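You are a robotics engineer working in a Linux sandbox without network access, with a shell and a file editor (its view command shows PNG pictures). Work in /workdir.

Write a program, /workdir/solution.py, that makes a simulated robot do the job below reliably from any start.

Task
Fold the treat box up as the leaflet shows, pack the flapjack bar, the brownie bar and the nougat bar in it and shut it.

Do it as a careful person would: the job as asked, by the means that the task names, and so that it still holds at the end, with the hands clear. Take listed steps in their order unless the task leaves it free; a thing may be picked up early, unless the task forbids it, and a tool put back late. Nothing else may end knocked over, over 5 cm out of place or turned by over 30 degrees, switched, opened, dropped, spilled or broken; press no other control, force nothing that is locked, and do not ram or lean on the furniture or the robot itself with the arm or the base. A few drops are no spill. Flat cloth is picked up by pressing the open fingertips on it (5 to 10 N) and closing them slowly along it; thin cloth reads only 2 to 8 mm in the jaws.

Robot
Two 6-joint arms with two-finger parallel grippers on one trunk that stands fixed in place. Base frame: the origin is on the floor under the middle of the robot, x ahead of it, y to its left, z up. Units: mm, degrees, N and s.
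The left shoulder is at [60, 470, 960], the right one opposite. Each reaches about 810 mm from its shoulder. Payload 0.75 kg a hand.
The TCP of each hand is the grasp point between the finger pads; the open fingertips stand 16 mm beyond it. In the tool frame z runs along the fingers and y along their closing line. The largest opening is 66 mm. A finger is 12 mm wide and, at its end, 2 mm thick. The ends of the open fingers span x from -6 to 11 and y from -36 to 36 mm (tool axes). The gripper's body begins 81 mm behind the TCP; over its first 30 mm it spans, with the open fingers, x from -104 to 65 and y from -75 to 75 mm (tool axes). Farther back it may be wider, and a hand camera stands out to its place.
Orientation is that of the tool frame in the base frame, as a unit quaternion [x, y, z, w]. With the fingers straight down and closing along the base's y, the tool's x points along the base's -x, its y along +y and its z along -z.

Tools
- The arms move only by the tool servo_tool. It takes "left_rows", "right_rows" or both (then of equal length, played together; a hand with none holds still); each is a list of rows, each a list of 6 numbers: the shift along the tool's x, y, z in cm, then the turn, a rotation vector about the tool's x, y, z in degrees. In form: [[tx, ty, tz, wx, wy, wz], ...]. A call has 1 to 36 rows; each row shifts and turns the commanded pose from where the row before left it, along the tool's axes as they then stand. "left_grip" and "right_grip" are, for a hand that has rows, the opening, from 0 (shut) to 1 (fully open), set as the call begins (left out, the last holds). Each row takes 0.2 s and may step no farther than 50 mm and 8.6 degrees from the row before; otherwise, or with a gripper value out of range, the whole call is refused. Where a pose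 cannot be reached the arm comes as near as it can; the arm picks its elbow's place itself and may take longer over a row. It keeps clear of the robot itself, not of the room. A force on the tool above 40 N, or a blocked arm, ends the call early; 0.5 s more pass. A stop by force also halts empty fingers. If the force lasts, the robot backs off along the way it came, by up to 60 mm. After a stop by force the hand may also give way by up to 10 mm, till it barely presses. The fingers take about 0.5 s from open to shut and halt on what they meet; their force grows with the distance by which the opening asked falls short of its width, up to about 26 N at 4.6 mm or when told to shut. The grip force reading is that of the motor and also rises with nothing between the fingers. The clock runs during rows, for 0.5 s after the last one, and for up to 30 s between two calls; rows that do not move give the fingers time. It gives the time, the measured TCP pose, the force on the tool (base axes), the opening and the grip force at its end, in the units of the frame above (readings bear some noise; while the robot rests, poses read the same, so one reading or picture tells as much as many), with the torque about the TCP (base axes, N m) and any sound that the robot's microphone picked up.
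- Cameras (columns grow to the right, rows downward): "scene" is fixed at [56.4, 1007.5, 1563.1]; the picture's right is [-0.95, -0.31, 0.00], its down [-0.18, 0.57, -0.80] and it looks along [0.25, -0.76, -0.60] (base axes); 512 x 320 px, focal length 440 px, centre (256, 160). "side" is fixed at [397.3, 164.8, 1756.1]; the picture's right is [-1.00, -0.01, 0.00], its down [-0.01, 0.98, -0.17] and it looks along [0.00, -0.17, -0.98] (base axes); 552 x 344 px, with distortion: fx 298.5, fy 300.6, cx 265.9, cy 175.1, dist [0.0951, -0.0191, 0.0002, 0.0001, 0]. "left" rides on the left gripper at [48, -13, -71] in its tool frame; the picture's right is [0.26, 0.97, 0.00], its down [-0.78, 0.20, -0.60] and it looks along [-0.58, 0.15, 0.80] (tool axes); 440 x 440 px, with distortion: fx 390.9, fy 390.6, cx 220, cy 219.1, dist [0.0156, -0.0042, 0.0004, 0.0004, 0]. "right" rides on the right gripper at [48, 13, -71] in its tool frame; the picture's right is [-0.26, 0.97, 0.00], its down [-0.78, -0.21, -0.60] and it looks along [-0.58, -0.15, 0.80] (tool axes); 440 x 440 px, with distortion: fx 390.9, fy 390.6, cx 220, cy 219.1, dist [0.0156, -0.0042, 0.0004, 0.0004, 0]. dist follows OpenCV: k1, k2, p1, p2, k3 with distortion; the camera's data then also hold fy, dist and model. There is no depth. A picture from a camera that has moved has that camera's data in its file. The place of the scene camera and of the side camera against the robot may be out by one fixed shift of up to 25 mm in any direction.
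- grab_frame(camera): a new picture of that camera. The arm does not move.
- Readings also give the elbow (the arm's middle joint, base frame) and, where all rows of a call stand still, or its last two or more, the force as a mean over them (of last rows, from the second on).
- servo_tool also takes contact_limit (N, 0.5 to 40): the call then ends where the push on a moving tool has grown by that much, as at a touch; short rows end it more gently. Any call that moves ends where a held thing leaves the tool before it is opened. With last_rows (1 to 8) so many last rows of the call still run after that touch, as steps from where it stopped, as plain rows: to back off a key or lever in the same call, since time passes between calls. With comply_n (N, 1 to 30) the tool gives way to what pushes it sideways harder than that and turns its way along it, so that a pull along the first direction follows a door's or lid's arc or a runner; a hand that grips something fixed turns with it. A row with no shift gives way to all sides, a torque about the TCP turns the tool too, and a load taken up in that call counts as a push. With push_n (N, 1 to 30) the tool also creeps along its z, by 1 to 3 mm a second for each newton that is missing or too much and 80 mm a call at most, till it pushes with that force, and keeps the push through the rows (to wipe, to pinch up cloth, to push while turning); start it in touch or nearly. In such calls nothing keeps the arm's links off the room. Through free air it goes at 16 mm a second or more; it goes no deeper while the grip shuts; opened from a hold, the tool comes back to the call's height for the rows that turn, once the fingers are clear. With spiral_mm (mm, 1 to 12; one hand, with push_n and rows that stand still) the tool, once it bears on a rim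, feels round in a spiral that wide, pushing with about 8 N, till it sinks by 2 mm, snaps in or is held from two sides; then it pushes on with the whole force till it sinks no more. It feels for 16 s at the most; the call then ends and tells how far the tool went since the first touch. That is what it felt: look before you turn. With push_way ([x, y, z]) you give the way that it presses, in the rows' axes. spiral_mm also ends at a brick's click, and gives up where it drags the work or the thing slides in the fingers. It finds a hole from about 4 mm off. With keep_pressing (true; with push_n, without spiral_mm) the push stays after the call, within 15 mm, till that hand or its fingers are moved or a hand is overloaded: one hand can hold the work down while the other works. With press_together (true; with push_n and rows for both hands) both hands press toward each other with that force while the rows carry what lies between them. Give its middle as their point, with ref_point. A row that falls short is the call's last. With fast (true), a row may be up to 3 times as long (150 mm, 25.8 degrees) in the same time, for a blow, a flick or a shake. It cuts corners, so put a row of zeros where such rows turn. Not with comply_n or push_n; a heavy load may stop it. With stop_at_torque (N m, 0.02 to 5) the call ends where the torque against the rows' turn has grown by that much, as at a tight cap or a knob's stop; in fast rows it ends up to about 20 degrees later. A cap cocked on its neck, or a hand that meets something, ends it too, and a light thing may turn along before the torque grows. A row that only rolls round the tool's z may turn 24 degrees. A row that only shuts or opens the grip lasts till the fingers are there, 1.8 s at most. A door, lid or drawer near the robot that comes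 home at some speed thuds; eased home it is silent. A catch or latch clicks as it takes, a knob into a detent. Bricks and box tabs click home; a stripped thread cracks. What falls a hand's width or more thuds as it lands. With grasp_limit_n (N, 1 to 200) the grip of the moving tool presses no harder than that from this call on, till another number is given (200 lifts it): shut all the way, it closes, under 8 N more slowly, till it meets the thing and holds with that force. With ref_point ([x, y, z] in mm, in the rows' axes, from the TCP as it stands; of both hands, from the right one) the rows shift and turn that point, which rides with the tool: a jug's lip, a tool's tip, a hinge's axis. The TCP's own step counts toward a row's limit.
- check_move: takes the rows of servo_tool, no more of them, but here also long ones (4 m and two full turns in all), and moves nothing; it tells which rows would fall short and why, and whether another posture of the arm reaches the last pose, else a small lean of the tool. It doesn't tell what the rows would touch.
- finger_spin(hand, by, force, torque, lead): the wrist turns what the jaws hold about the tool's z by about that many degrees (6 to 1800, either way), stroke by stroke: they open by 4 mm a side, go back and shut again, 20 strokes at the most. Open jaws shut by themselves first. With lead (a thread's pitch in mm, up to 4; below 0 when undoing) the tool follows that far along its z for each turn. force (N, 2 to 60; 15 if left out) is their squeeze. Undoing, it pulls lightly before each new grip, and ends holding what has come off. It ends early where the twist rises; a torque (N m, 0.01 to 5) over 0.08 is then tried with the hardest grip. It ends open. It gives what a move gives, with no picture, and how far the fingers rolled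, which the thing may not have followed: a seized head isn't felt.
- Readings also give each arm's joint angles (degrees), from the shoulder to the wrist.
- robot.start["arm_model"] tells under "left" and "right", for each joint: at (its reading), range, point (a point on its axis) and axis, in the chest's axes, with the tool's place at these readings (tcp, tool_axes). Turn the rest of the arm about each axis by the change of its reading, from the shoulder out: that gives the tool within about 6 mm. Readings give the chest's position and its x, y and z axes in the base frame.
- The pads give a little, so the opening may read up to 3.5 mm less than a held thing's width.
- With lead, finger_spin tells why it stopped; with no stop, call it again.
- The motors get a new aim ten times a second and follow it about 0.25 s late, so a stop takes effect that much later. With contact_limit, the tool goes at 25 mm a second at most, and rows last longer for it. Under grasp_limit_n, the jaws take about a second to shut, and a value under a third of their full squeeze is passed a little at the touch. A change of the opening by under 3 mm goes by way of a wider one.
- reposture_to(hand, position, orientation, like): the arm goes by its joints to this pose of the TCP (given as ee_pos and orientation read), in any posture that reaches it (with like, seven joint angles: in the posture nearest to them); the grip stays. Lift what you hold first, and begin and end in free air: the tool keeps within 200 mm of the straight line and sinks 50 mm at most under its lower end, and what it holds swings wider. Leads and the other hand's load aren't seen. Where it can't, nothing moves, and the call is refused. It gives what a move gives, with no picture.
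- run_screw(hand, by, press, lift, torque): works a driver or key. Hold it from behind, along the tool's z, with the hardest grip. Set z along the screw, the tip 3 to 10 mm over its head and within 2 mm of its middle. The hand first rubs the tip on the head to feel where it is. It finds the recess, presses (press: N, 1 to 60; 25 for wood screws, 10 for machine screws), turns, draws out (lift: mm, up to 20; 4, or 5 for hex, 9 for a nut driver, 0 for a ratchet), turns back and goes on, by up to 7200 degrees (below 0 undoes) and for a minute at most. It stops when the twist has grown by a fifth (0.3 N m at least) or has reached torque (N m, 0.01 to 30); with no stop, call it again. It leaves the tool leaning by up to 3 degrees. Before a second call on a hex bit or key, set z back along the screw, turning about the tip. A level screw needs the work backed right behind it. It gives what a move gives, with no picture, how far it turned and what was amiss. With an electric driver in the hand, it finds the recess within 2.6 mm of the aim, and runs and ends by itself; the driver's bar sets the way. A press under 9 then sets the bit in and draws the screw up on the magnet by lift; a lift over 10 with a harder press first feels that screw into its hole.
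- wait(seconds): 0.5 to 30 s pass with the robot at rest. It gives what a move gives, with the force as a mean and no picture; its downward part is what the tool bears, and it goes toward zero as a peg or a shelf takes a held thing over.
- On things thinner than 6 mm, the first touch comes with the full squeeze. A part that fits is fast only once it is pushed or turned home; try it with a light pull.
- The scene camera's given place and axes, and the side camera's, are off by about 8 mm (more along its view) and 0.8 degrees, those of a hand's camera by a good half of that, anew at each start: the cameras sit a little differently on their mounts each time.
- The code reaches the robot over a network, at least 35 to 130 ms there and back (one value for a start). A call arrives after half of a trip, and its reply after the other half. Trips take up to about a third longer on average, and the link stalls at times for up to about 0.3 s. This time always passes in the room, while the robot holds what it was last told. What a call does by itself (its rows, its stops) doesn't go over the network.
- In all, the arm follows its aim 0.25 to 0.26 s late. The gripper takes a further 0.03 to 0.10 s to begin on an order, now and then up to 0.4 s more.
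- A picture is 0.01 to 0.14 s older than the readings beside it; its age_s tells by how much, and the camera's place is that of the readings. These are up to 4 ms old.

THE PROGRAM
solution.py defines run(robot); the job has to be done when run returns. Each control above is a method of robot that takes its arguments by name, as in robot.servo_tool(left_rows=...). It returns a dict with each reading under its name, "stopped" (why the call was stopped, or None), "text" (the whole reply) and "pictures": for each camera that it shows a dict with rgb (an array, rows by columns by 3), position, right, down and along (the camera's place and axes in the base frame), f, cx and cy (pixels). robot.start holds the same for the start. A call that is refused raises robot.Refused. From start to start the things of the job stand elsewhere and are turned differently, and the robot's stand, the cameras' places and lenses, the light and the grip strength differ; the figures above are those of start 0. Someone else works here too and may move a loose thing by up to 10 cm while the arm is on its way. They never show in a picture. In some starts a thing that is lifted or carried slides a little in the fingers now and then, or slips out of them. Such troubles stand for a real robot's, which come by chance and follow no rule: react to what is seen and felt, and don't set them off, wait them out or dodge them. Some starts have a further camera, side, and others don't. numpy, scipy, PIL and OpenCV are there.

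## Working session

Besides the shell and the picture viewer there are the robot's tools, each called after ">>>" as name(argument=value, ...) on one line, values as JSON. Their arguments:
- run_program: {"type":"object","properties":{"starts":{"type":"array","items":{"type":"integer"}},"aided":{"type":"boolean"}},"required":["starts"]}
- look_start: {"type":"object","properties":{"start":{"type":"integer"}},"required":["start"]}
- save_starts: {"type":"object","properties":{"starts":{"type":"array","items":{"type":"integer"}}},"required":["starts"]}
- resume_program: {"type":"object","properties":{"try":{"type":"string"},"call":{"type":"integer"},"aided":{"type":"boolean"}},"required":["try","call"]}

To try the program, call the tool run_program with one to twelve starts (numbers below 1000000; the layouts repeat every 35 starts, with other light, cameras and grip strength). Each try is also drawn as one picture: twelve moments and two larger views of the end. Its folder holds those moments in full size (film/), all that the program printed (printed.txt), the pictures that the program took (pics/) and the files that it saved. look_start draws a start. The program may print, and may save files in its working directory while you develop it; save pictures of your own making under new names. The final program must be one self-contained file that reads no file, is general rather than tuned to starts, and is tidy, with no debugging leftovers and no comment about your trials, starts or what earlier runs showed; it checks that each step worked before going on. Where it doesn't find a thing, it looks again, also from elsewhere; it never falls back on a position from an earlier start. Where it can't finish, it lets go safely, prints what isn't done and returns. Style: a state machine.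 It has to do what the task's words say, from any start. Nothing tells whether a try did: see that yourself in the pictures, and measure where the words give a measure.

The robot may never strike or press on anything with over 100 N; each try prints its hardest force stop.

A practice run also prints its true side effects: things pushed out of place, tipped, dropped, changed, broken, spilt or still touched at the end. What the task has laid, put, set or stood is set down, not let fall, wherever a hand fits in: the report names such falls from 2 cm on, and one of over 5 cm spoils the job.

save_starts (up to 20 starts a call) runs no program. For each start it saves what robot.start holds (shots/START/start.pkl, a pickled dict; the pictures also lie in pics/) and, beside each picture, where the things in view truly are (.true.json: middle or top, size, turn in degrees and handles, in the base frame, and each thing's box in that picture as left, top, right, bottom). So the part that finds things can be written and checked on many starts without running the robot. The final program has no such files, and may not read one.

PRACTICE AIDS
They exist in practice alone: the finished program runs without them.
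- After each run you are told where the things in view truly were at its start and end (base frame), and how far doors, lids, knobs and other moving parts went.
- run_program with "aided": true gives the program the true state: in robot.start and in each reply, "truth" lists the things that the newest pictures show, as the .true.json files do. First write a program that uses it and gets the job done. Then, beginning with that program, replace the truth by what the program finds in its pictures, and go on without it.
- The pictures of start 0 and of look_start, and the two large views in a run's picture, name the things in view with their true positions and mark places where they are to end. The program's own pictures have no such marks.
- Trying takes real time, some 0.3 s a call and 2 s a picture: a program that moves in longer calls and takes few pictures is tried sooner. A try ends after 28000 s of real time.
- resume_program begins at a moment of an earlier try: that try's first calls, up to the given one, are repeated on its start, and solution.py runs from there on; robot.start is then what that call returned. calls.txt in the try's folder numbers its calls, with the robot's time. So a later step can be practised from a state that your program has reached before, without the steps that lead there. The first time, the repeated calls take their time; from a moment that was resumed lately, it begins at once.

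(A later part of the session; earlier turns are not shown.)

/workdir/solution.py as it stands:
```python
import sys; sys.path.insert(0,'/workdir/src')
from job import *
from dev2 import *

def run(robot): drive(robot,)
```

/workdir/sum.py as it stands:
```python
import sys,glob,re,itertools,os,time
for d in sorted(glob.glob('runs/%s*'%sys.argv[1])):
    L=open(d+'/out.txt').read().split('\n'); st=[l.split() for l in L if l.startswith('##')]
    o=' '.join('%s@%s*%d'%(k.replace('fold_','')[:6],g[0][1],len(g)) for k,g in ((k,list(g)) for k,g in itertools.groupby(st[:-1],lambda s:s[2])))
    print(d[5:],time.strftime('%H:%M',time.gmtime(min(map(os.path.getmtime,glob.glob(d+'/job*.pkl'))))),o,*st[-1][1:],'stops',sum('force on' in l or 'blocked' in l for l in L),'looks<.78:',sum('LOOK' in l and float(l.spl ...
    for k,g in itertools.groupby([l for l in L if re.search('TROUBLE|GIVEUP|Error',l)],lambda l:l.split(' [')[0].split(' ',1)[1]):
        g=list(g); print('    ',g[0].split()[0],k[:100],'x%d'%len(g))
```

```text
truly, parts that move: treat box right side turns from 90 (shut) to 0 (open) degrees: -0 at the start, -0 to 144.6 on the way, 89.6 at the end; treat box front wall turns from 90 (shut) to 0 (open) degrees: 0 at the start, -0.1 to 90.9 on the way, 89.4 at the end; treat box right front ear turns from 90 (shut) to 0 (open) degrees: 0 at the start, -24.1 to 151.5 on the way, 89.6 at the end; treat box wall top turns from 90 (shut) to 0 (open) degrees: 0 at the start, 0 to 97.4 on the way, 90.2 at the end; treat box back wall turns from 90 (shut) to 0 (open) degrees: -0.1 at the start, -0.4 to 90.5 on the way, 88.3 at the end; treat box right back ear turns from 90 (shut) to 0 (open) degrees: -0 at the start, -24.1 to 153.3 on the way, 89.5 at the end; treat box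 inner wall turns from 90 (shut) to 0 (open) degrees: 0 at the start, 0 to 107.1 on the way, 88.9 at the end; treat box left side turns from 90 (shut) to 0 (open) degrees: -0 at the start, -0 to 144 on the way, 89.6 at the end

start 47: the program ran to its end; ended at 1912 s after 950 calls; force stops 1, the hardest at 40 N; side effects: none; picture: runs/068_start47/film.png
truly, at the start (base frame, mm): treat box middle [475.0, 251.0, 742.0], turned -14.0 degrees; flapjack bar middle [356.0, -125.0, 750.0], turned 160.0 degrees; treat box inside top [475.0, 253.0, 743.0], turned -14.0 degrees; brownie bar middle [563.0, 14.0, 750.0], turned 25.0 degrees; nougat bar middle [498.0, -97.0, 749.0], turned 27.0 degrees; treat box inner wall middle [435.0, 91.0, 742.0], turned to 0.0 degrees (shut 90.0, open 0.0); treat box back wall middle [502.0, 359.0, 742.0], turned to -0.0 degrees (shut 90.0, open 0.0); treat box left back ear middle [385.0, 387.0, 742.0], turned to 0.0 degrees (shut 90.0, open 0.0); treat box wall top middle [442.0, 117.0, 742.0], turned to -0.0 degrees (shut 90.0, open 0.0); treat box left side middle [358.0, 280.0, 742.0], turned to -0.0 degrees (shut 90.0, open 0.0); treat box front wall middle [448.0, 144.0, 742.0], turned to -0.1 degrees (shut 90.0, open 0.0); treat box left front ear middle [331.0, 171.0, 742.0], turned to -0.0 degrees (shut 90.0, open 0.0); treat box left lid wing middle [421.0, 491.0, 742.0], turned to 0.0 degrees (shut 90.0, open 0.0); treat box lid middle [527.0, 461.0, 741.0], turned to 0.0 degrees (shut 90.0, open 0.0); treat box right back ear middle [619.0, 329.0, 742.0], turned to 0.0 degrees (shut 90.0, open 0.0); treat box right side middle [592.0, 222.0, 742.0], turned to -0.0 degrees (shut 90.0, open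 0.0)
truly, at the end (base frame, mm): treat box middle [399.0, 45.0, 741.0], turned 0.0 degrees; flapjack bar middle [340.0, 53.0, 753.0], turned 91.0 degrees; treat box inside top [399.0, 47.0, 743.0], turned 0.0 degrees; brownie bar middle [401.0, 55.0, 753.0], turned 90.0 degrees; nougat bar middle [457.0, 50.0, 752.0], turned 90.0 degrees; box leaflet middle [765.0, 237.0, 873.0], turned -88.0 degrees; treat box right back ear middle [469.0, 128.0, 766.0], turned to 90.3 degrees (shut 90.0, open 0.0); treat box back wall middle [399.0, 132.0, 766.0], turned to 88.0 degrees (shut 90.0, open 0.0); thumb screw middle [465.0, 665.0, 763.0], turned 90.0 degrees; thumb screw middle [525.0, 665.0, 763.0], turned 90.0 degrees; treat box left back ear middle [329.0, 129.0, 766.0], turned to 89.4 degrees (shut 90.0, open 0.0); treat box lid middle [399.0, 52.0, 786.0], turned to 94.3 degrees (shut 90.0, open 0.0); treat box right lid wing middle [489.0, 49.0, 768.0], turned to 94.2 degrees (shut 90.0, open 0.0); treat box right side middle [495.0, 44.0, 766.0], turned to 89.6 degrees (shut 90.0, open 0.0); treat box wall top middle [398.0, -39.0, 790.0], turned to 89.8 degrees (shut 90.0, open 0.0)
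truly, parts that move: treat box inner wall turns from 90 (shut) to 0 (open) degrees: 0 at the start, -0.4 to 107.5 on the way, 89.3 at the end; treat box back wall turns from 90 (shut) to 0 (open) degrees: -0 at the start, -0.4 to 90.6 on the way, 88 at the end; treat box left back ear turns from 90 (shut) to 0 (open) degrees: 0 at the start, -10.6 to 150.9 on the way, 89.4 at the end; treat box wall top turns from 90 (shut) to 0 (open) degrees: -0 at the start, -0.1 to 98 on the way, 89.8 at the end; treat box left side turns from 90 (shut) to 0 (open) degrees: -0 at the start, -0 to 139.6 on the way, 89.6 at the end; treat box front wall turns from 90 (shut) to 0 (open) degrees: -0.1 at the start, -0.1 to 90.8 on the way, 89.4 at the end; treat box left front ear turns from 90 (shut) to 0 (open) degrees: -0 at the start, -10.6 to 141 on the way, 89.6 at the end; treat box left lid wing turns from 90 (shut) to 0 (open) degrees: 0 at the start, 0 to 166.7 on the way, 97.9 at the end

start 49: the program ran to its end; ended at 1615 s after 755 calls; force stops 0; side effects: none; picture: runs/068_start49/film.png
truly, at the start (base frame, mm): treat box middle [433.0, 76.0, 741.0], turned 14.0 degrees; flapjack bar middle [312.0, -230.0, 750.0], turned -88.0 degrees; treat box inside top [433.0, 77.0, 743.0], turned 14.0 degrees; brownie bar middle [421.0, -257.0, 750.0], turned 89.0 degrees; nougat bar middle [629.0, -224.0, 749.0], turned -50.0 degrees; treat box left back ear middle [289.0, 153.0, 741.0], turned to 0.0 degrees (shut 90.0, open 0.0); treat box left side middle [316.0, 46.0, 741.0], turned to 0.0 degrees (shut 90.0, open 0.0); treat box back wall middle [406.0, 183.0, 741.0], turned to -0.0 degrees (shut 90.0, open 0.0); treat box left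 lid wing middle [272.0, 261.0, 741.0], turned to 0.0 degrees (shut 90.0, open 0.0); treat box lid middle [380.0, 285.0, 741.0], turned to 0.0 degrees (shut 90.0, open 0.0); treat box left front ear middle [344.0, -63.0, 741.0], turned to -0.0 degrees (shut 90.0, open 0.0); treat box front wall middle [461.0, -32.0, 741.0], turned to -0.0 degrees (shut 90.0, open 0.0); treat box right back ear middle [523.0, 212.0, 741.0], turned to 0.0 degrees (shut 90.0, open 0.0); treat box right side middle [550.0, 105.0, 741.0], turned to 0.0 degrees (shut 90.0, open 0.0); treat box wall top middle [467.0, -58.0, 741.0], turned to -0.0 degrees (shut 90.0, open 0.0); treat box inner wall middle [474.0, -84.0, 741.0], turned to 0.0 degrees (shut 90.0, open 0.0)
truly, at the end (base frame, mm): treat box middle [409.0, 5.0, 741.0], turned 3.0 degrees; flapjack bar middle [312.0, -230.0, 750.0], turned -88.0 degrees; treat box inside top [409.0, 7.0, 743.0], turned 3.0 degrees; brownie bar middle [421.0, -257.0, 750.0], turned 89.0 degrees; nougat bar middle [629.0, -224.0, 749.0], turned -50.0 degrees; treat box lid flap middle [396.0, 280.0, 863.0], turned to 52.9 degrees (shut 90.0, open 0.0); treat box right lid wing middle [491.0, 204.0, 822.0], turned to 94.0 degrees (shut 90.0, open 0.0); thumb screw middle [465.0, 465.0, 763.0], turned 90.0 degrees; thumb screw middle [525.0, 465.0, 763.0], turned 90.0 degrees; treat box lid middle [400.0, 205.0, 804.0], turned to -0.4 degrees (shut 90.0, open 0.0); treat box left lid wing middle [310.0, 195.0, 822.0], turned to 96.4 degrees (shut 90.0, open 0.0); parts pad middle [465.0, 540.0, 750.0], turned -90.0 degrees; camera cover middle [493.0, 570.0, 755.0], turned -90.0 degrees; face plate middle [390.0, 570.0, 761.0], turned -90.0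 degrees; treat box right back ear middle [475.0, 93.0, 766.0], turned to 88.1 degrees (shut 90.0, open 0.0); treat box wall top middle [413.0, -78.0, 790.0], turned to 88.0 degrees (shut 90.0, open 0.0)
truly, parts that move: treat box left back ear turns from 90 (shut) to 0 (open) degrees: 0 at the start, -15 to 149.7 on the way, 87.4 at the end; treat box left side turns from 90 (shut) to 0 (open) degrees: 0 at the start, 0 to 141.9 on the way, 89.1 at the end; treat box back wall turns from 90 (shut) to 0 (open) degrees: -0 at the start, -0.2 to 70.9 on the way, 29.1 at the end; treat box left lid wing turns from 90 (shut) to 0 (open) degrees: 0 at the start, 0 to 166.6 on the way, 96.4 at the end; treat box lid turns from 90 (shut) to 0 (open) degrees: 0 at the start, -0.4 to 11.9 on the way, -0.4 at the end; treat box left front ear turns from 90 (shut) to 0 (open) degrees: -0 at the start, -15 to 146.9 on the way, 89.6 at the end; treat box front wall turns from 90 (shut) to 0 (open) degrees: -0 at the start, -0.1 to 91.3 on the way, 89.4 at the end; treat box right back ear turns from 90 (shut) to 0 (open) degrees: 0 at the start, -17.3 to 150.9 on the way, 88.1 at the end
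In fold_back: the two hands find no room at the box.
In fold_back: the two hands find no room at the box.
In fold_back: the two hands find no room at the box.
Giving up on lifting the lid. Not done: fold back, pack bars, shut box.

start 22: the program ran to its end; ended at 1247 s after 589 calls; force stops 0; side effects: none; picture: runs/068_start22/film.png
truly, at the start (base frame, mm): treat box middle [399.0, 7.0, 741.0], turned 28.0 degrees; flapjack bar middle [331.0, -263.0, 750.0], turned -86.0 degrees; treat box inside top [399.0, 8.0, 743.0], turned 28.0 degrees; brownie bar middle [425.0, -260.0, 750.0], turned 133.0 degrees; nougat bar middle [626.0, -301.0, 749.0], turned -122.0 degrees; treat box back wall middle [347.0, 105.0, 741.0], turned to -0.0 degrees (shut 90.0, open 0.0); treat box left side middle [293.0, -50.0, 741.0], turned to 0.0 degrees (shut 90.0, open 0.0); treat box left back ear middle [241.0, 48.0, 741.0], turned to 0.0 degrees (shut 90.0, open 0.0); treat box front wall middle [452.0, -91.0, 741.0], turned to -0.0 degrees (shut 90.0, open 0.0); treat box right side middle [506.0, 64.0, 741.0], turned to 0.0 degrees (shut 90.0, open 0.0); treat box right back ear middle [454.0, 161.0, 741.0], turned to 0.0 degrees (shut 90.0, open 0.0); treat box left front ear middle [346.0, -149.0, 741.0], turned to -0.0 degrees (shut 90.0, open 0.0); treat box wall top middle [464.0, -115.0, 741.0], turned to -0.0 degrees (shut 90.0, open 0.0); treat box lid middle [298.0, 198.0, 741.0], turned to -0.0 degrees (shut 90.0, open 0.0); treat box left lid wing middle [199.0, 149.0, 741.0], turned to 0.0 degrees (shut 90.0, open 0.0); treat box inner wall middle [477.0, -139.0, 741.0], turned to -0.0 degrees (shut 90.0, open 0.0)
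truly, at the end (base frame, mm): treat box middle [405.0, 68.0, 741.0], turned 1.0 degrees; flapjack bar middle [331.0, -263.0, 750.0], turned -86.0 degrees; treat box inside top [405.0, 70.0, 743.0], turned 1.0 degrees; brownie bar middle [425.0, -260.0, 750.0], turned 133.0 degrees; nougat bar middle [626.0, -301.0, 749.0], turned -122.0 degrees; thumb screw middle [465.0, 465.0, 763.0], turned 90.0 degrees; thumb screw middle [525.0, 465.0, 763.0], turned 90.0 degrees; treat box right lid wing middle [511.0, 290.0, 742.0], turned to 0.2 degrees (shut 90.0, open 0.0); treat box lid flap middle [398.0, 386.0, 742.0], turned to 0.2 degrees (shut 90.0, open 0.0); treat box lid middle [400.0, 285.0, 742.0], turned to -0.0 degrees (shut 90.0, open 0.0); parts pad middle [465.0, 540.0, 750.0], turned -90.0 degrees; camera cover middle [493.0, 570.0, 755.0], turned -90.0 degrees; treat box right back ear middle [484.0, 154.0, 774.0], turned to 89.0 degrees (shut 90.0, open 0.0); face plate middle [390.0, 570.0, 761.0], turned -90.0 degrees; treat box back wall middle [403.0, 179.0, 742.0], turned to 0.0 degrees (shut 90.0, open 0.0); treat box left lid wing middle [289.0, 285.0, 742.0], turned to 0.2 degrees (shut 90.0, open 0.0)
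truly, parts that move: treat box back wall turns from 90 (shut) to 0 (open) degrees: -0 at the start, -0.1 to 0.4 on the way, 0 at the end; treat box left side turns from 90 (shut) to 0 (open) degrees: 0 at the start, 0 to 138.9 on the way, 62.8 at the end; treat box left back ear turns from 90 (shut) to 0 (open) degrees: 0 at the start, -8.1 to 154.4 on the way, 89.7 at the end; treat box front wall turns from 90 (shut) to 0 (open) degrees: -0 at the start, -0.1 to 123.1 on the way, 65.1 at the end; treat box right side turns from 90 (shut) to 0 (open) degrees: 0 at the start, 0 to 144.6 on the way, 66.9 at the end; treat box right back ear turns from 90 (shut) to 0 (open) degrees: 0 at the start, -24.2 to 153.2 on the way, 89 at the end; treat box left front ear turns from 90 (shut) to 0 (open) degrees: -0 at the start, -8.1 to 170.1 on the way, 118.5 at the end; treat box wall top turns from 90 (shut) to 0 (open) degrees: -0 at the start, -0 to 65.6 on the way, 34 at the end
Giving up on the front wall. Not done: close front, fold lid edges, fold back, pack bars, shut box.

start 63: the program ran to its end; ended at 1980 s after 904 calls; force stops 1, the hardest at 40 N; side effects: none; picture: runs/068_start63/film.png
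truly, at the start (base frame, mm): treat box middle [354.0, 94.0, 742.0], turned 33.0 degrees; flapjack bar middle [312.0, -193.0, 750.0], turned -26.0 degrees; treat box inside top [353.0, 95.0, 743.0], turned 33.0 degrees; brownie bar middle [644.0, -185.0, 750.0], turned -34.0 degrees; nougat bar middle [444.0, -188.0, 749.0], turned 180.0 degrees; treat box left front ear middle [315.0, -66.0, 742.0], turned to -0.0 degrees (shut 90.0, open 0.0); treat box left back ear middle [193.0, 120.0, 742.0], turned to -0.0 degrees (shut 90.0, open 0.0); treat box left side middle [253.0, 28.0, 742.0], turned to -0.0 degrees (shut 90.0, open 0.0); treat box back wall middle [294.0, 187.0, 742.0], turned to -0.1 degrees (shut 90.0, open 0.0); treat box inner wall middle [445.0, -44.0, 742.0], turned to 0.0 degrees (shut 90.0, open 0.0); treat box wall top middle [430.0, -22.0, 742.0], turned to 0.0 degrees (shut 90.0, open 0.0); treat box front wall middle [415.0, 1.0, 742.0], turned to 0.0 degrees (shut 90.0, open 0.0); treat box left lid wing middle [142.0, 217.0, 741.0], turned to 0.0 degrees (shut 90.0, open 0.0); treat box lid middle [236.0, 275.0, 741.0], turned to 0.1 degrees (shut 90.0, open 0.0); treat box right back ear middle [395.0, 252.0, 742.0], turned to -0.0 degrees (shut 90.0, open 0.0); treat box right side middle [455.0, 160.0, 742.0], turned to -0.0 degrees (shut 90.0, open 0.0)
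truly, at the end (base frame, mm): treat box middle [395.0, 26.0, 741.0], turned 0.0 degrees; flapjack bar middle [337.0, 35.0, 753.0], turned -90.0 degrees; treat box inside top [395.0, 28.0, 743.0], turned 0.0 degrees; brownie bar middle [682.0, -147.0, 750.0], turned -45.0 degrees; nougat bar middle [453.0, 37.0, 752.0], turned -90.0 degrees; treat box lid flap middle [394.0, 268.0, 903.0], turned to 51.1 degrees (shut 90.0, open 0.0); treat box right lid wing middle [484.0, 199.0, 844.0], turned to 96.2 degrees (shut 90.0, open 0.0); treat box lid middle [394.0, 209.0, 828.0], turned to 2.5 degrees (shut 90.0, open 0.0); thumb screw middle [475.0, 515.0, 763.0], turned 90.0 degrees; thumb screw middle [415.0, 515.0, 763.0], turned 90.0 degrees; treat box left lid wing middle [303.0, 199.0, 844.0], turned to 93.6 degrees (shut 90.0, open 0.0); box leaflet middle [691.0, 171.0, 873.0], turned -92.0 degrees; parts pad middle [415.0, 590.0, 750.0], turned -90.0 degrees; camera cover middle [443.0, 620.0, 755.0], turned -90.0 degrees; treat box right back ear middle [464.0, 110.0, 766.0], turned to 89.6 degrees (shut 90.0, open 0.0); treat box back wall middle [394.0, 131.0, 757.0], turned to 40.4 degrees (shut 90.0, open 0.0)
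truly, parts that move: treat box left front ear turns from 90 (shut) to 0 (open) degrees: -0 at the start, -11 to 144.6 on the way, 89.6 at the end; treat box left back ear turns from 90 (shut) to 0 (open) degrees: -0 at the start, -11 to 151 on the way, 88.2 at the end; treat box left side turns from 90 (shut) to 0 (open) degrees: -0 at the start, -0 to 139.8 on the way, 89.1 at the end; treat box back wall turns from 90 (shut) to 0 (open) degrees: -0.1 at the start, -0.7 to 90.5 on the way, 40.4 at the end; treat box inner wall turns from 90 (shut) to 0 (open) degrees: 0 at the start, -0.1 to 108.6 on the way, 89.6 at the end; treat box wall top turns from 90 (shut) to 0 (open) degrees: 0 at the start, 0 to 97.8 on the way, 89.5 at the end; treat box front wall turns from 90 (shut) to 0 (open) degrees: 0 at the start, -0.1 to 91.3 on the way, 89.4 at the end; treat box left lid wing turns from 90 (shut) to 0 (open) degrees: 0 at the start, 0 to 160.3 on the way, 93.6 at the end
In survey: the left arm met something on its way.
In pack_bars: the brownie bar cannot be moved to a free place.
In pack_bars: the brownie bar cannot be moved to a free place.
In pack_bars: the brownie bar cannot be moved to a free place.
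In pack_bars: the brownie bar cannot be moved to a free place.
In pack_bars: the brownie bar cannot be moved to a free place.
In pack_bars: the brownie bar cannot be moved to a free place.
In pack_bars: the brownie bar cannot be moved to a free place.
In pack_bars: the brownie bar cannot be moved to a free place.
In pack_bars: the brownie bar cannot be moved to a free place.
In pack_bars: the brownie bar cannot be moved to a free place.
In pack_bars: the brownie bar cannot be moved to a free place.
In pack_bars: the brownie bar cannot be moved to a free place.
In pack_bars: the brownie bar cannot be moved to a free place.
In pack_bars: the brownie bar cannot be moved to a free place.
Giving up on the job after many troubles. Not done: pack bars, shut box.

start 66: the program ran to its end; ended at 1853 s after 902 calls; force stops 0; side effects: none; picture: runs/068_start66/film.png
truly, at the start (base frame, mm): treat box middle [400.0, 112.0, 741.0], turned -12.0 degrees; flapjack bar middle [290.0, -172.0, 750.0], turned -91.0 degrees; treat box inside top [400.0, 113.0, 743.0], turned -12.0 degrees; brownie bar middle [417.0, -170.0, 750.0], turned -114.0 degrees; nougat bar middle [546.0, -222.0, 749.0], turned 148.0 degrees; treat box left front ear middle [258.0, 27.0, 741.0], turned to -0.0 degrees (shut 90.0, open 0.0); treat box left side middle [282.0, 137.0, 741.0], turned to 0.0 degrees (shut 90.0, open 0.0); treat box front wall middle [376.0, 3.0, 741.0], turned to -0.0 degrees (shut 90.0, open 0.0); treat box wall top middle [371.0, -23.0, 741.0], turned to -0.0 degrees (shut 90.0, open 0.0); treat box inner wall middle [365.0, -50.0, 741.0], turned to 0.0 degrees (shut 90.0, open 0.0); treat box left back ear middle [305.0, 245.0, 741.0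], turned to 0.0 degrees (shut 90.0, open 0.0); treat box back wall middle [423.0, 220.0, 741.0], turned to -0.0 degrees (shut 90.0, open 0.0); treat box right front ear middle [494.0, -23.0, 741.0], turned to -0.0 degrees (shut 90.0, open 0.0); treat box right side middle [518.0, 87.0, 741.0], turned to 0.0 degrees (shut 90.0, open 0.0); treat box right back ear middle [540.0, 194.0, 741.0], turned to 0.0 degrees (shut 90.0, open 0.0); treat box left lid wing middle [337.0, 349.0, 741.0], turned to 0.0 degrees (shut 90.0, open 0.0)
truly, at the end (base frame, mm): treat box middle [409.0, 21.0, 741.0], turned 1.0 degrees; flapjack bar middle [351.0, 25.0, 753.0], turned -89.0 degrees; treat box inside top [409.0, 22.0, 743.0], turned 1.0 degrees; brownie bar middle [413.0, 27.0, 753.0], turned -89.0 degrees; nougat bar middle [469.0, 26.0, 752.0], turned 91.0 degrees; thumb screw middle [475.0, 515.0, 763.0], turned 90.0 degrees; thumb screw middle [415.0, 515.0, 763.0], turned 90.0 degrees; parts pad middle [415.0, 590.0, 750.0], turned -90.0 degrees; camera cover middle [443.0, 620.0, 755.0], turned -90.0 degrees; treat box right back ear middle [477.0, 105.0, 766.0], turned to 90.2 degrees (shut 90.0, open 0.0); treat box back wall middle [407.0, 108.0, 766.0], turned to 88.1 degrees (shut 90.0, open 0.0); face plate middle [340.0, 620.0, 761.0], turned -90.0 degrees; treat box wall top middle [411.0, -63.0, 789.0], turned to 90.7 degrees (shut 90.0, open 0.0); box leaflet middle [677.0, 71.0, 873.0], turned -93.0 degrees; treat box left back ear middle [338.0, 102.0, 766.0], turned to 89.4 degrees (shut 90.0, open 0.0); treat box right front ear middle [479.0, -61.0, 766.0], turned to 89.6 degrees (shut 90.0, open 0.0)
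truly, parts that move: treat box left front ear turns from 90 (shut) to 0 (open) degrees: -0 at the start, -12.1 to 145.8 on the way, 89.6 at the end; treat box left side turns from 90 (shut) to 0 (open) degrees: 0 at the start, 0 to 139.9 on the way, 89.6 at the end; treat box front wall turns from 90 (shut) to 0 (open) degrees: -0 at the start, -0.1 to 91.4 on the way, 89.4 at the end; treat box wall top turns from 90 (shut) to 0 (open) degrees: -0 at the start, -0 to 97.9 on the way, 90.7 at the end; treat box inner wall turns from 90 (shut) to 0 (open) degrees: 0 at the start, -0.6 to 107.3 on the way, 88.5 at the end; treat box left back ear turns from 90 (shut) to 0 (open) degrees: 0 at the start, -12.1 to 152.2 on the way, 89.4 at the end; treat box back wall turns from 90 (shut) to 0 (open) degrees: -0 at the start, -0.2 to 90.5 on the way, 88.1 at the end; treat box right front ear turns from 90 (shut) to 0 (open) degrees: -0 at the start, -14 to 152.5 on the way, 89.6 at the end

start 67: the program ran to its end; ended at 1705 s after 841 calls; force stops 0; side effects: none; picture: runs/068_start67/film.png
truly, at the start (base frame, mm): treat box middle [386.0, 168.0, 741.0], turned 3.0 degrees; flapjack bar middle [358.0, -123.0, 750.0], turned 159.0 degrees; treat box inside top [386.0, 170.0, 743.0], turned 3.0 degrees; brownie bar middle [534.0, -185.0, 750.0], turned 59.0 degrees; nougat bar middle [524.0, -75.0, 749.0], turned -160.0 degrees; treat box inner wall middle [394.0, 4.0, 741.0], turned to -0.0 degrees (shut 90.0, open 0.0); treat box wall top middle [393.0, 30.0, 741.0], turned to -0.0 degrees (shut 90.0, open 0.0); treat box left front ear middle [271.0, 50.0, 741.0], turned to -0.0 degrees (shut 90.0, open 0.0); treat box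 front wall middle [391.0, 58.0, 741.0], turned to -0.0 degrees (shut 90.0, open 0.0); treat box left side middle [266.0, 162.0, 741.0], turned to 0.0 degrees (shut 90.0, open 0.0); treat box left back ear middle [260.0, 273.0, 741.0], turned to 0.0 degrees (shut 90.0, open 0.0); treat box back wall middle [381.0, 279.0, 741.0], turned to -0.0 degrees (shut 90.0, open 0.0); treat box right front ear middle [512.0, 62.0, 741.0], turned to -0.0 degrees (shut 90.0, open 0.0); treat box right side middle [507.0, 174.0, 741.0], turned to 0.0 degrees (shut 90.0, open 0.0); treat box right back ear middle [501.0, 284.0, 741.0], turned to 0.0 degrees (shut 90.0, open 0.0); treat box left lid wing middle [265.0, 382.0, 741.0], turned to 0.0 degrees (shut 90.0, open 0.0)
truly, at the end (base frame, mm): treat box middle [406.0, 18.0, 741.0], turned 0.0 degrees; flapjack bar middle [348.0, 24.0, 753.0], turned 90.0 degrees; treat box inside top [406.0, 20.0, 743.0], turned 0.0 degrees; brownie bar middle [409.0, 22.0, 753.0], turned 90.0 degrees; nougat bar middle [465.0, 22.0, 752.0], turned -91.0 degrees; thumb screw middle [465.0, 565.0, 763.0], turned 90.0 degrees; thumb screw middle [525.0, 565.0, 763.0], turned 90.0 degrees; box leaflet middle [740.0, 184.0, 873.0], turned -88.0 degrees; treat box right back ear middle [476.0, 101.0, 766.0], turned to 89.4 degrees (shut 90.0, open 0.0); parts pad middle [465.0, 640.0, 750.0], turned -90.0 degrees; treat box back wall middle [407.0, 106.0, 766.0], turned to 87.6 degrees (shut 90.0, open 0.0); camera cover middle [493.0, 670.0, 755.0], turned -90.0 degrees; treat box wall top middle [405.0, -65.0, 790.0], turned to 87.2 degrees (shut 90.0, open 0.0); face plate middle [390.0, 670.0, 761.0], turned -90.0 degrees; treat box left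 back ear middle [337.0, 102.0, 766.0], turned to 89.4 degrees (shut 90.0, open 0.0); treat box right front ear middle [473.0, -65.0, 766.0], turned to 89.6 degrees (shut 90.0, open 0.0)
truly, parts that move: treat box inner wall turns from 90 (shut) to 0 (open) degrees: -0 at the start, -0.1 to 108.9 on the way, 91.9 at the end; treat box wall top turns from 90 (shut) to 0 (open) degrees: -0 at the start, -0 to 87.5 on the way, 87.2 at the end; treat box left front ear turns from 90 (shut) to 0 (open) degrees: -0 at the start, -12.9 to 147.7 on the way, 89.6 at the end; treat box front wall turns from 90 (shut) to 0 (open) degrees: -0 at the start, -0.1 to 92 on the way, 89.4 at the end; treat box left side turns from 90 (shut) to 0 (open) degrees: 0 at the start, 0 to 141.5 on the way, 89.6 at the end; treat box left back ear turns from 90 (shut) to 0 (open) degrees: 0 at the start, -12.9 to 150.4 on the way, 89.4 at the end; treat box back wall turns from 90 (shut) to 0 (open) degrees: -0 at the start, -0.5 to 90.5 on the way, 87.6 at the end; treat box right front ear turns from 90 (shut) to 0 (open) degrees: -0 at the start, -10.4 to 153.1 on the way, 89.6 at the end
```

```bash
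cd /workdir; cp -r src tmp/src_068; python3 sum.py 068 | sed -E 's/survey.*sides@/sides@/'; python3 t37.py 068
```

```text
068_start22 22:13 sides@97*8 ears@252*5 square@320*3 close_@355*8 END 589 done real 936 cpu 26 stops 0 looks<.78: 1
     587 GIVEUP the front wall x1
068_start35 22:12 sides@117*9 ears@282*5 square@348*4 close_@407*7 lid_ed@572*13 back@916*4 pack_b@1002*1 recove@1041*15 END 1266 done real 2086 cpu 78 stops 0 looks<.78: 79
     1041 TROUBLE the box is not seen where it was x15
     1264 GIVEUP the job after many troubles x1
068_start37 22:12 sides@157*11 ears@366*5 square@431*3 close_@470*2 lid_ed@518*12 back@753*4 pack_b@805*4 shut_b@875*2 END 916 done real 1508 cpu 46 stops 1 looks<.78: 3
068_start39 22:13 sides@143*10 ears@336*6 square@420*4 close_@478*3 lid_ed@547*11 back@764*4 pack_b@822*5 shut_b@918*2 END 955 done real 1487 cpu 45 stops 0 looks<.78: 2
068_start40 22:12 sides@142*11 ears@352*5 square@419*4 close_@476*3 lid_ed@545*13 back@791*3 pack_b@826*4 shut_b@929*2 END 966 done real 1560 cpu 42 stops 1 looks<.78: 2
068_start45 22:12 sides@121*12 ears@345*5 square@411*3 close_@449*2 lid_ed@508*16 back@826*3 pack_b@861*7 shut_b@1004*2 END 1041 done real 1676 cpu 50 stops 0 looks<.78: 4
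068_start46 22:12 sides@143*10 ears@329*5 square@395*3 close_@430*3 lid_ed@511*13 back@748*3 pack_b@783*4 shut_b@849*2 END 886 done real 1424 cpu 39 stops 2 looks<.78: 1
068_start47 22:12 sides@155*9 ears@345*5 square@410*5 close_@482*2 lid_ed@533*12 back@770*5 pack_b@840*4 shut_b@913*2 END 950 done real 1474 cpu 47 stops 1 looks<.78: 5
068_start49 22:13 sides@102*9 ears@274*5 square@340*4 close_@399*2 lid_ed@449*11 back@667*2 recove@699*1 back@717*1 recove@719*1 back@735*1 recove@737*1 back@753*1 END 755 done real 1192 cpu 43 stops 0 looks<.78: 12
     699 TROUBLE the two hands find no room at the box x3
     753 GIVEUP lifting the lid x1
068_start63 22:12 sides@141*8 ears@296*6 square@379*3 close_@416*2 lid_ed@466*11 back@680*4 pack_b@732*5 recove@824*1 pack_b@830*1 recove@830*1 pack_b@836*1 recove@836*1 pack_b@842*1 recove@842*1 pack_b@848*1 recove@848*1 pack_b@854*1 recove@854*1 pack_b@860*1 recove@860*1 pack_b@866*1 recove@866*1 pack_b@872*1 recove@872*1 pack_b@878*1 recove@878*1 pack_b@884*1 recove@884*1 pack_b@890*1 recove@890*1 pack_b@896*1 recove@896*1 pack_b@902*1 recove@902*1 END 904 done real 1442 cpu 69 stops 2 looks<.78: 0
     39 TROUBLE the left arm met something on its way x1
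     824 TROUBLE the brownie bar cannot be moved to a free place x14
     902 GIVEUP the job after many troubles x1
068_start66 22:12 sides@134*11 ears@343*5 square@411*4 close_@472*2 lid_ed@524*11 back@741*4 pack_b@793*4 shut_b@865*2 END 902 done real 1390 cpu 41 stops 0 looks<.78: 1
068_start67 22:13 sides@163*9 ears@335*5 square@402*3 close_@444*2 lid_ed@491*10 back@682*4 pack_b@734*4 shut_b@804*2 END 841 done real 1287 cpu 39 stops 0 looks<.78: 1
068_22 10>10 59>30 118>67 143>85? | 40>19 84>47 139>80? |  |  | 
068_35 7>7 53>28 112>65 143>84 | 23>14 68>34 114>64 146>83 | 9>9 71>37 117>68 161>94 | 19>19 110>60 161>94 167>99 | 50>25 110>62
068_37 27>16 76>39 119>69 143>84? | 41>19 80>44? 142>82 144>85? | 46>22 125>73 165>96 | 48>24 112>64 160>93 166>98 | 55>25 107>62
068_39 14>14 69>35 117>68 141>82? | 14>14 66>32 110>60 141>81? | 19>19 125>63 162>95 | 52>24 108>59 157>92 165>93 | 50>26 107>62
068_40 8>8 45>22 87>58 142>83? | 40>18 76>40 117>68 140>81? | 17>17 112>65 164>96 | 0>1 55>24 73>40 120>70 164>96 | 49>25 104>60
068_45 6>6 44>22 66>36 115>67 142>81? | 11>11 60>32 110>63 143>84? | 13>13 63>34 114>66 164>97 | 15>15 32>30 118>68 166>98 | 13>13 63>33? 107>62
068_46 12>12 60>32 117>67 141>85? | 42>19 86>48? 144>82? | 16>16 89>52 109>58! 165>96 | 17>17 102>57 164>97 | 51>27 110>63
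068_47 14>14 64>36 117>60 146>86? | 43>19 81>46 139>81? | 17>17 108>63 162>95 | 49>24 109>60 163>96 167>99 | 12>12 58>30 99>57
068_49 8>8 56>30 112>63 143>82 | 10>10 58>30? 111>59 142>82? | 13>13 84>48 161>94 | 16>16 108>63 160>84 167>96 | 48>24 105>60
068_63 43>17 81>45 140>83 | 45>22 86>48 140>82 | 20>20 117>68 104>54! 164>96 | 48>24 117>60 160>94 | 54>24 109>58
068_66 10>10 58>31? 118>68 140>83 | 20>14 71>33 114>63 140>78? | 13>13 84>48 164>97 | 19>19 105>61 160>93 167>99 | 52>25 108>62
068_67 39>18 81>45 139>81? | 44>19 84>48 141>80? | 20>20 124>64 163>95 | 51>25 116>64 162>95 | 55>26 104>60
```

```bash
cd /workdir && ls && wc -l src/*.py && cat go.sh c.sh && cat build.py
```

```text
build.py
c.sh
e1.py
e2.py
e3.py
e4.py
e5.py
e6.py
e7.py
e8.py
ed.py
f.sh
geo_avg.py
go.sh
mont.py
mosaic.py
o.sh
pics
runs
shots
solution.py
src
start0
sum.py
t1.py
t10.py
t11.py
t12.py
t13.py
t14.py
t15.py
t16.py
t17.py
t18.py
t19.py
t2.py
t20.py
t21.py
t3.py
t30.py
t31.py
t32.py
t33.py
t34.py
t35.py
t36.py
t37.py
t38.py
t4.py
t5.py
t6.py
t7.py
t8.py
t9.py
tmp
vz.py
   153 src/bars.py
   101 src/boxmodel.py
    34 src/dev0.py
    64 src/dev1.py
   105 src/dev2.py
   102 src/ears.py
   178 src/edges.py
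   163 src/eyes.py
   147 src/fold.py
    99 src/front.py
   283 src/job.py
   121 src/kin.py
    97 src/lid.py
   172 src/motion.py
   155 src/picture.py
   185 src/rig.py
    86 src/worktop.py
  2245 total
#!/bin/bash
# go.sh "drive-args"
cat > /workdir/solution.py <<F
import sys; sys.path.insert(0,'/workdir/src')
from job import *
from dev2 import *
$2
def run(robot): drive(robot,$1)
F
#!/bin/bash
# c.sh RUN FROM TO PATTERN [LINES]
awk -v a=$2 -v b=$3 '{n=($1=="##"||$1=="!!")?$2:$1; if(n+0>=a&&n+0<=b)print}' runs/$1/out.txt | sed -E 's/  */ /g; s/; the commanded pose.*//; s/ \(the readings are.*//; s/the force on the tool passed its limit at//; s/\[ /[/g;'"$X" | grep -E "${4:-.}" | cut -c1-150 | head -${5:-60}
import re,ast,sys,builtins
MODS='kin motion boxmodel rig picture edges eyes fold ears front lid bars worktop job'.split()
DOC=open('src/doc.txt').read()
parts=[]
for m in MODS:
    t=open('src/%s.py'%m).read()
    t=re.sub(r'^from \w+ import \*\n+','',t)
    parts.append(t.strip('\n')+'\n')
src=DOC+'\n'+'\n\n'.join(parts)
src=re.sub(r"    def expect\(self, arm\):\n(        .*\n)+\n",'',src).replace('self.expect(arm)','arm.learn()')
lines=src.split('\n'); drop=set()
for n in ast.walk(ast.parse(src)):
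    if isinstance(n,ast.Expr) and '.note(' in ast.unparse(n) or \
       isinstance(n,ast.Assign) and getattr(n.targets[0],'attr','')=='report':
        drop|=set(range(n.lineno-1,n.end_lineno))
src='\n'.join(l for i,l in enumerate(lines) if i not in drop)
src=re.sub(r'(\n# -{20,}.*\n(?:#.*\n)*)\n+(def|class) ',r'\1\n\2 ',src)
tree=ast.parse(src)
assert not re.search(r'note\(|report|truth|open\(',src),re.search(r'.*(note\(|report|truth|open\().*',src)
defs=[n.name for n in ast.walk(tree) if isinstance(n,(ast.FunctionDef,ast.ClassDef))]+[t.id for n in tree.body if isinstance(n,ast.Assign) for t in n.targets if isinstance(t,ast.Name)]+[a.asname or a.name for n in tree.body if isinstance(n,(ast.Import,ast.ImportFrom)) for a in n.names]
defs+=[n.attr for n in ast.walk(tree) if isinstance(n,ast.Attribute) and isinstance(n.ctx,ast.Store)]
used={n.id for n in ast.walk(tree) if isinstance(n,ast.Name) and isinstance(n.ctx,ast.Load)}|{n.attr for n in ast.walk(tree) if isinstance(n,ast.Attribute) and isinstance(n.ctx,ast.Load)}|{n.value for n in ast.walk(tree) if isinstance(n,ast.Constant) and isinstance(n.value,str)}
print('unused:',sorted(set(defs)-used-{'__init__'}))
for f in ast.walk(tree):
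    if isinstance(f,ast.FunctionDef):
        st={n.id for n in ast.walk(f) if isinstance(n,ast.Name) and isinstance(n.ctx,ast.Store)}|{a.arg for a in f.args.args}
        ld={n.id for n in ast.walk(f) if isinstance(n,ast.Name) and isinstance(n.ctx,ast.Load)}
        if st-ld-{'_','self'}: print('unused in',f.name,st-ld-{'_','self'})
top=[n.name for n in tree.body if isinstance(n,(ast.FunctionDef,ast.ClassDef))]+[t.id for n in tree.body if isinstance(n,ast.Assign) for t in n.targets if isinstance(t,ast.Name)]
print('twice:',{n for n in top if top.count(n)>1})
out=sys.argv[1] if len(sys.argv)>1 else 'solution.py'
open(out,'w').write(src); print(out,len(src.split('\n')),'lines, longest',max(map(len,src.split('\n'))))
```

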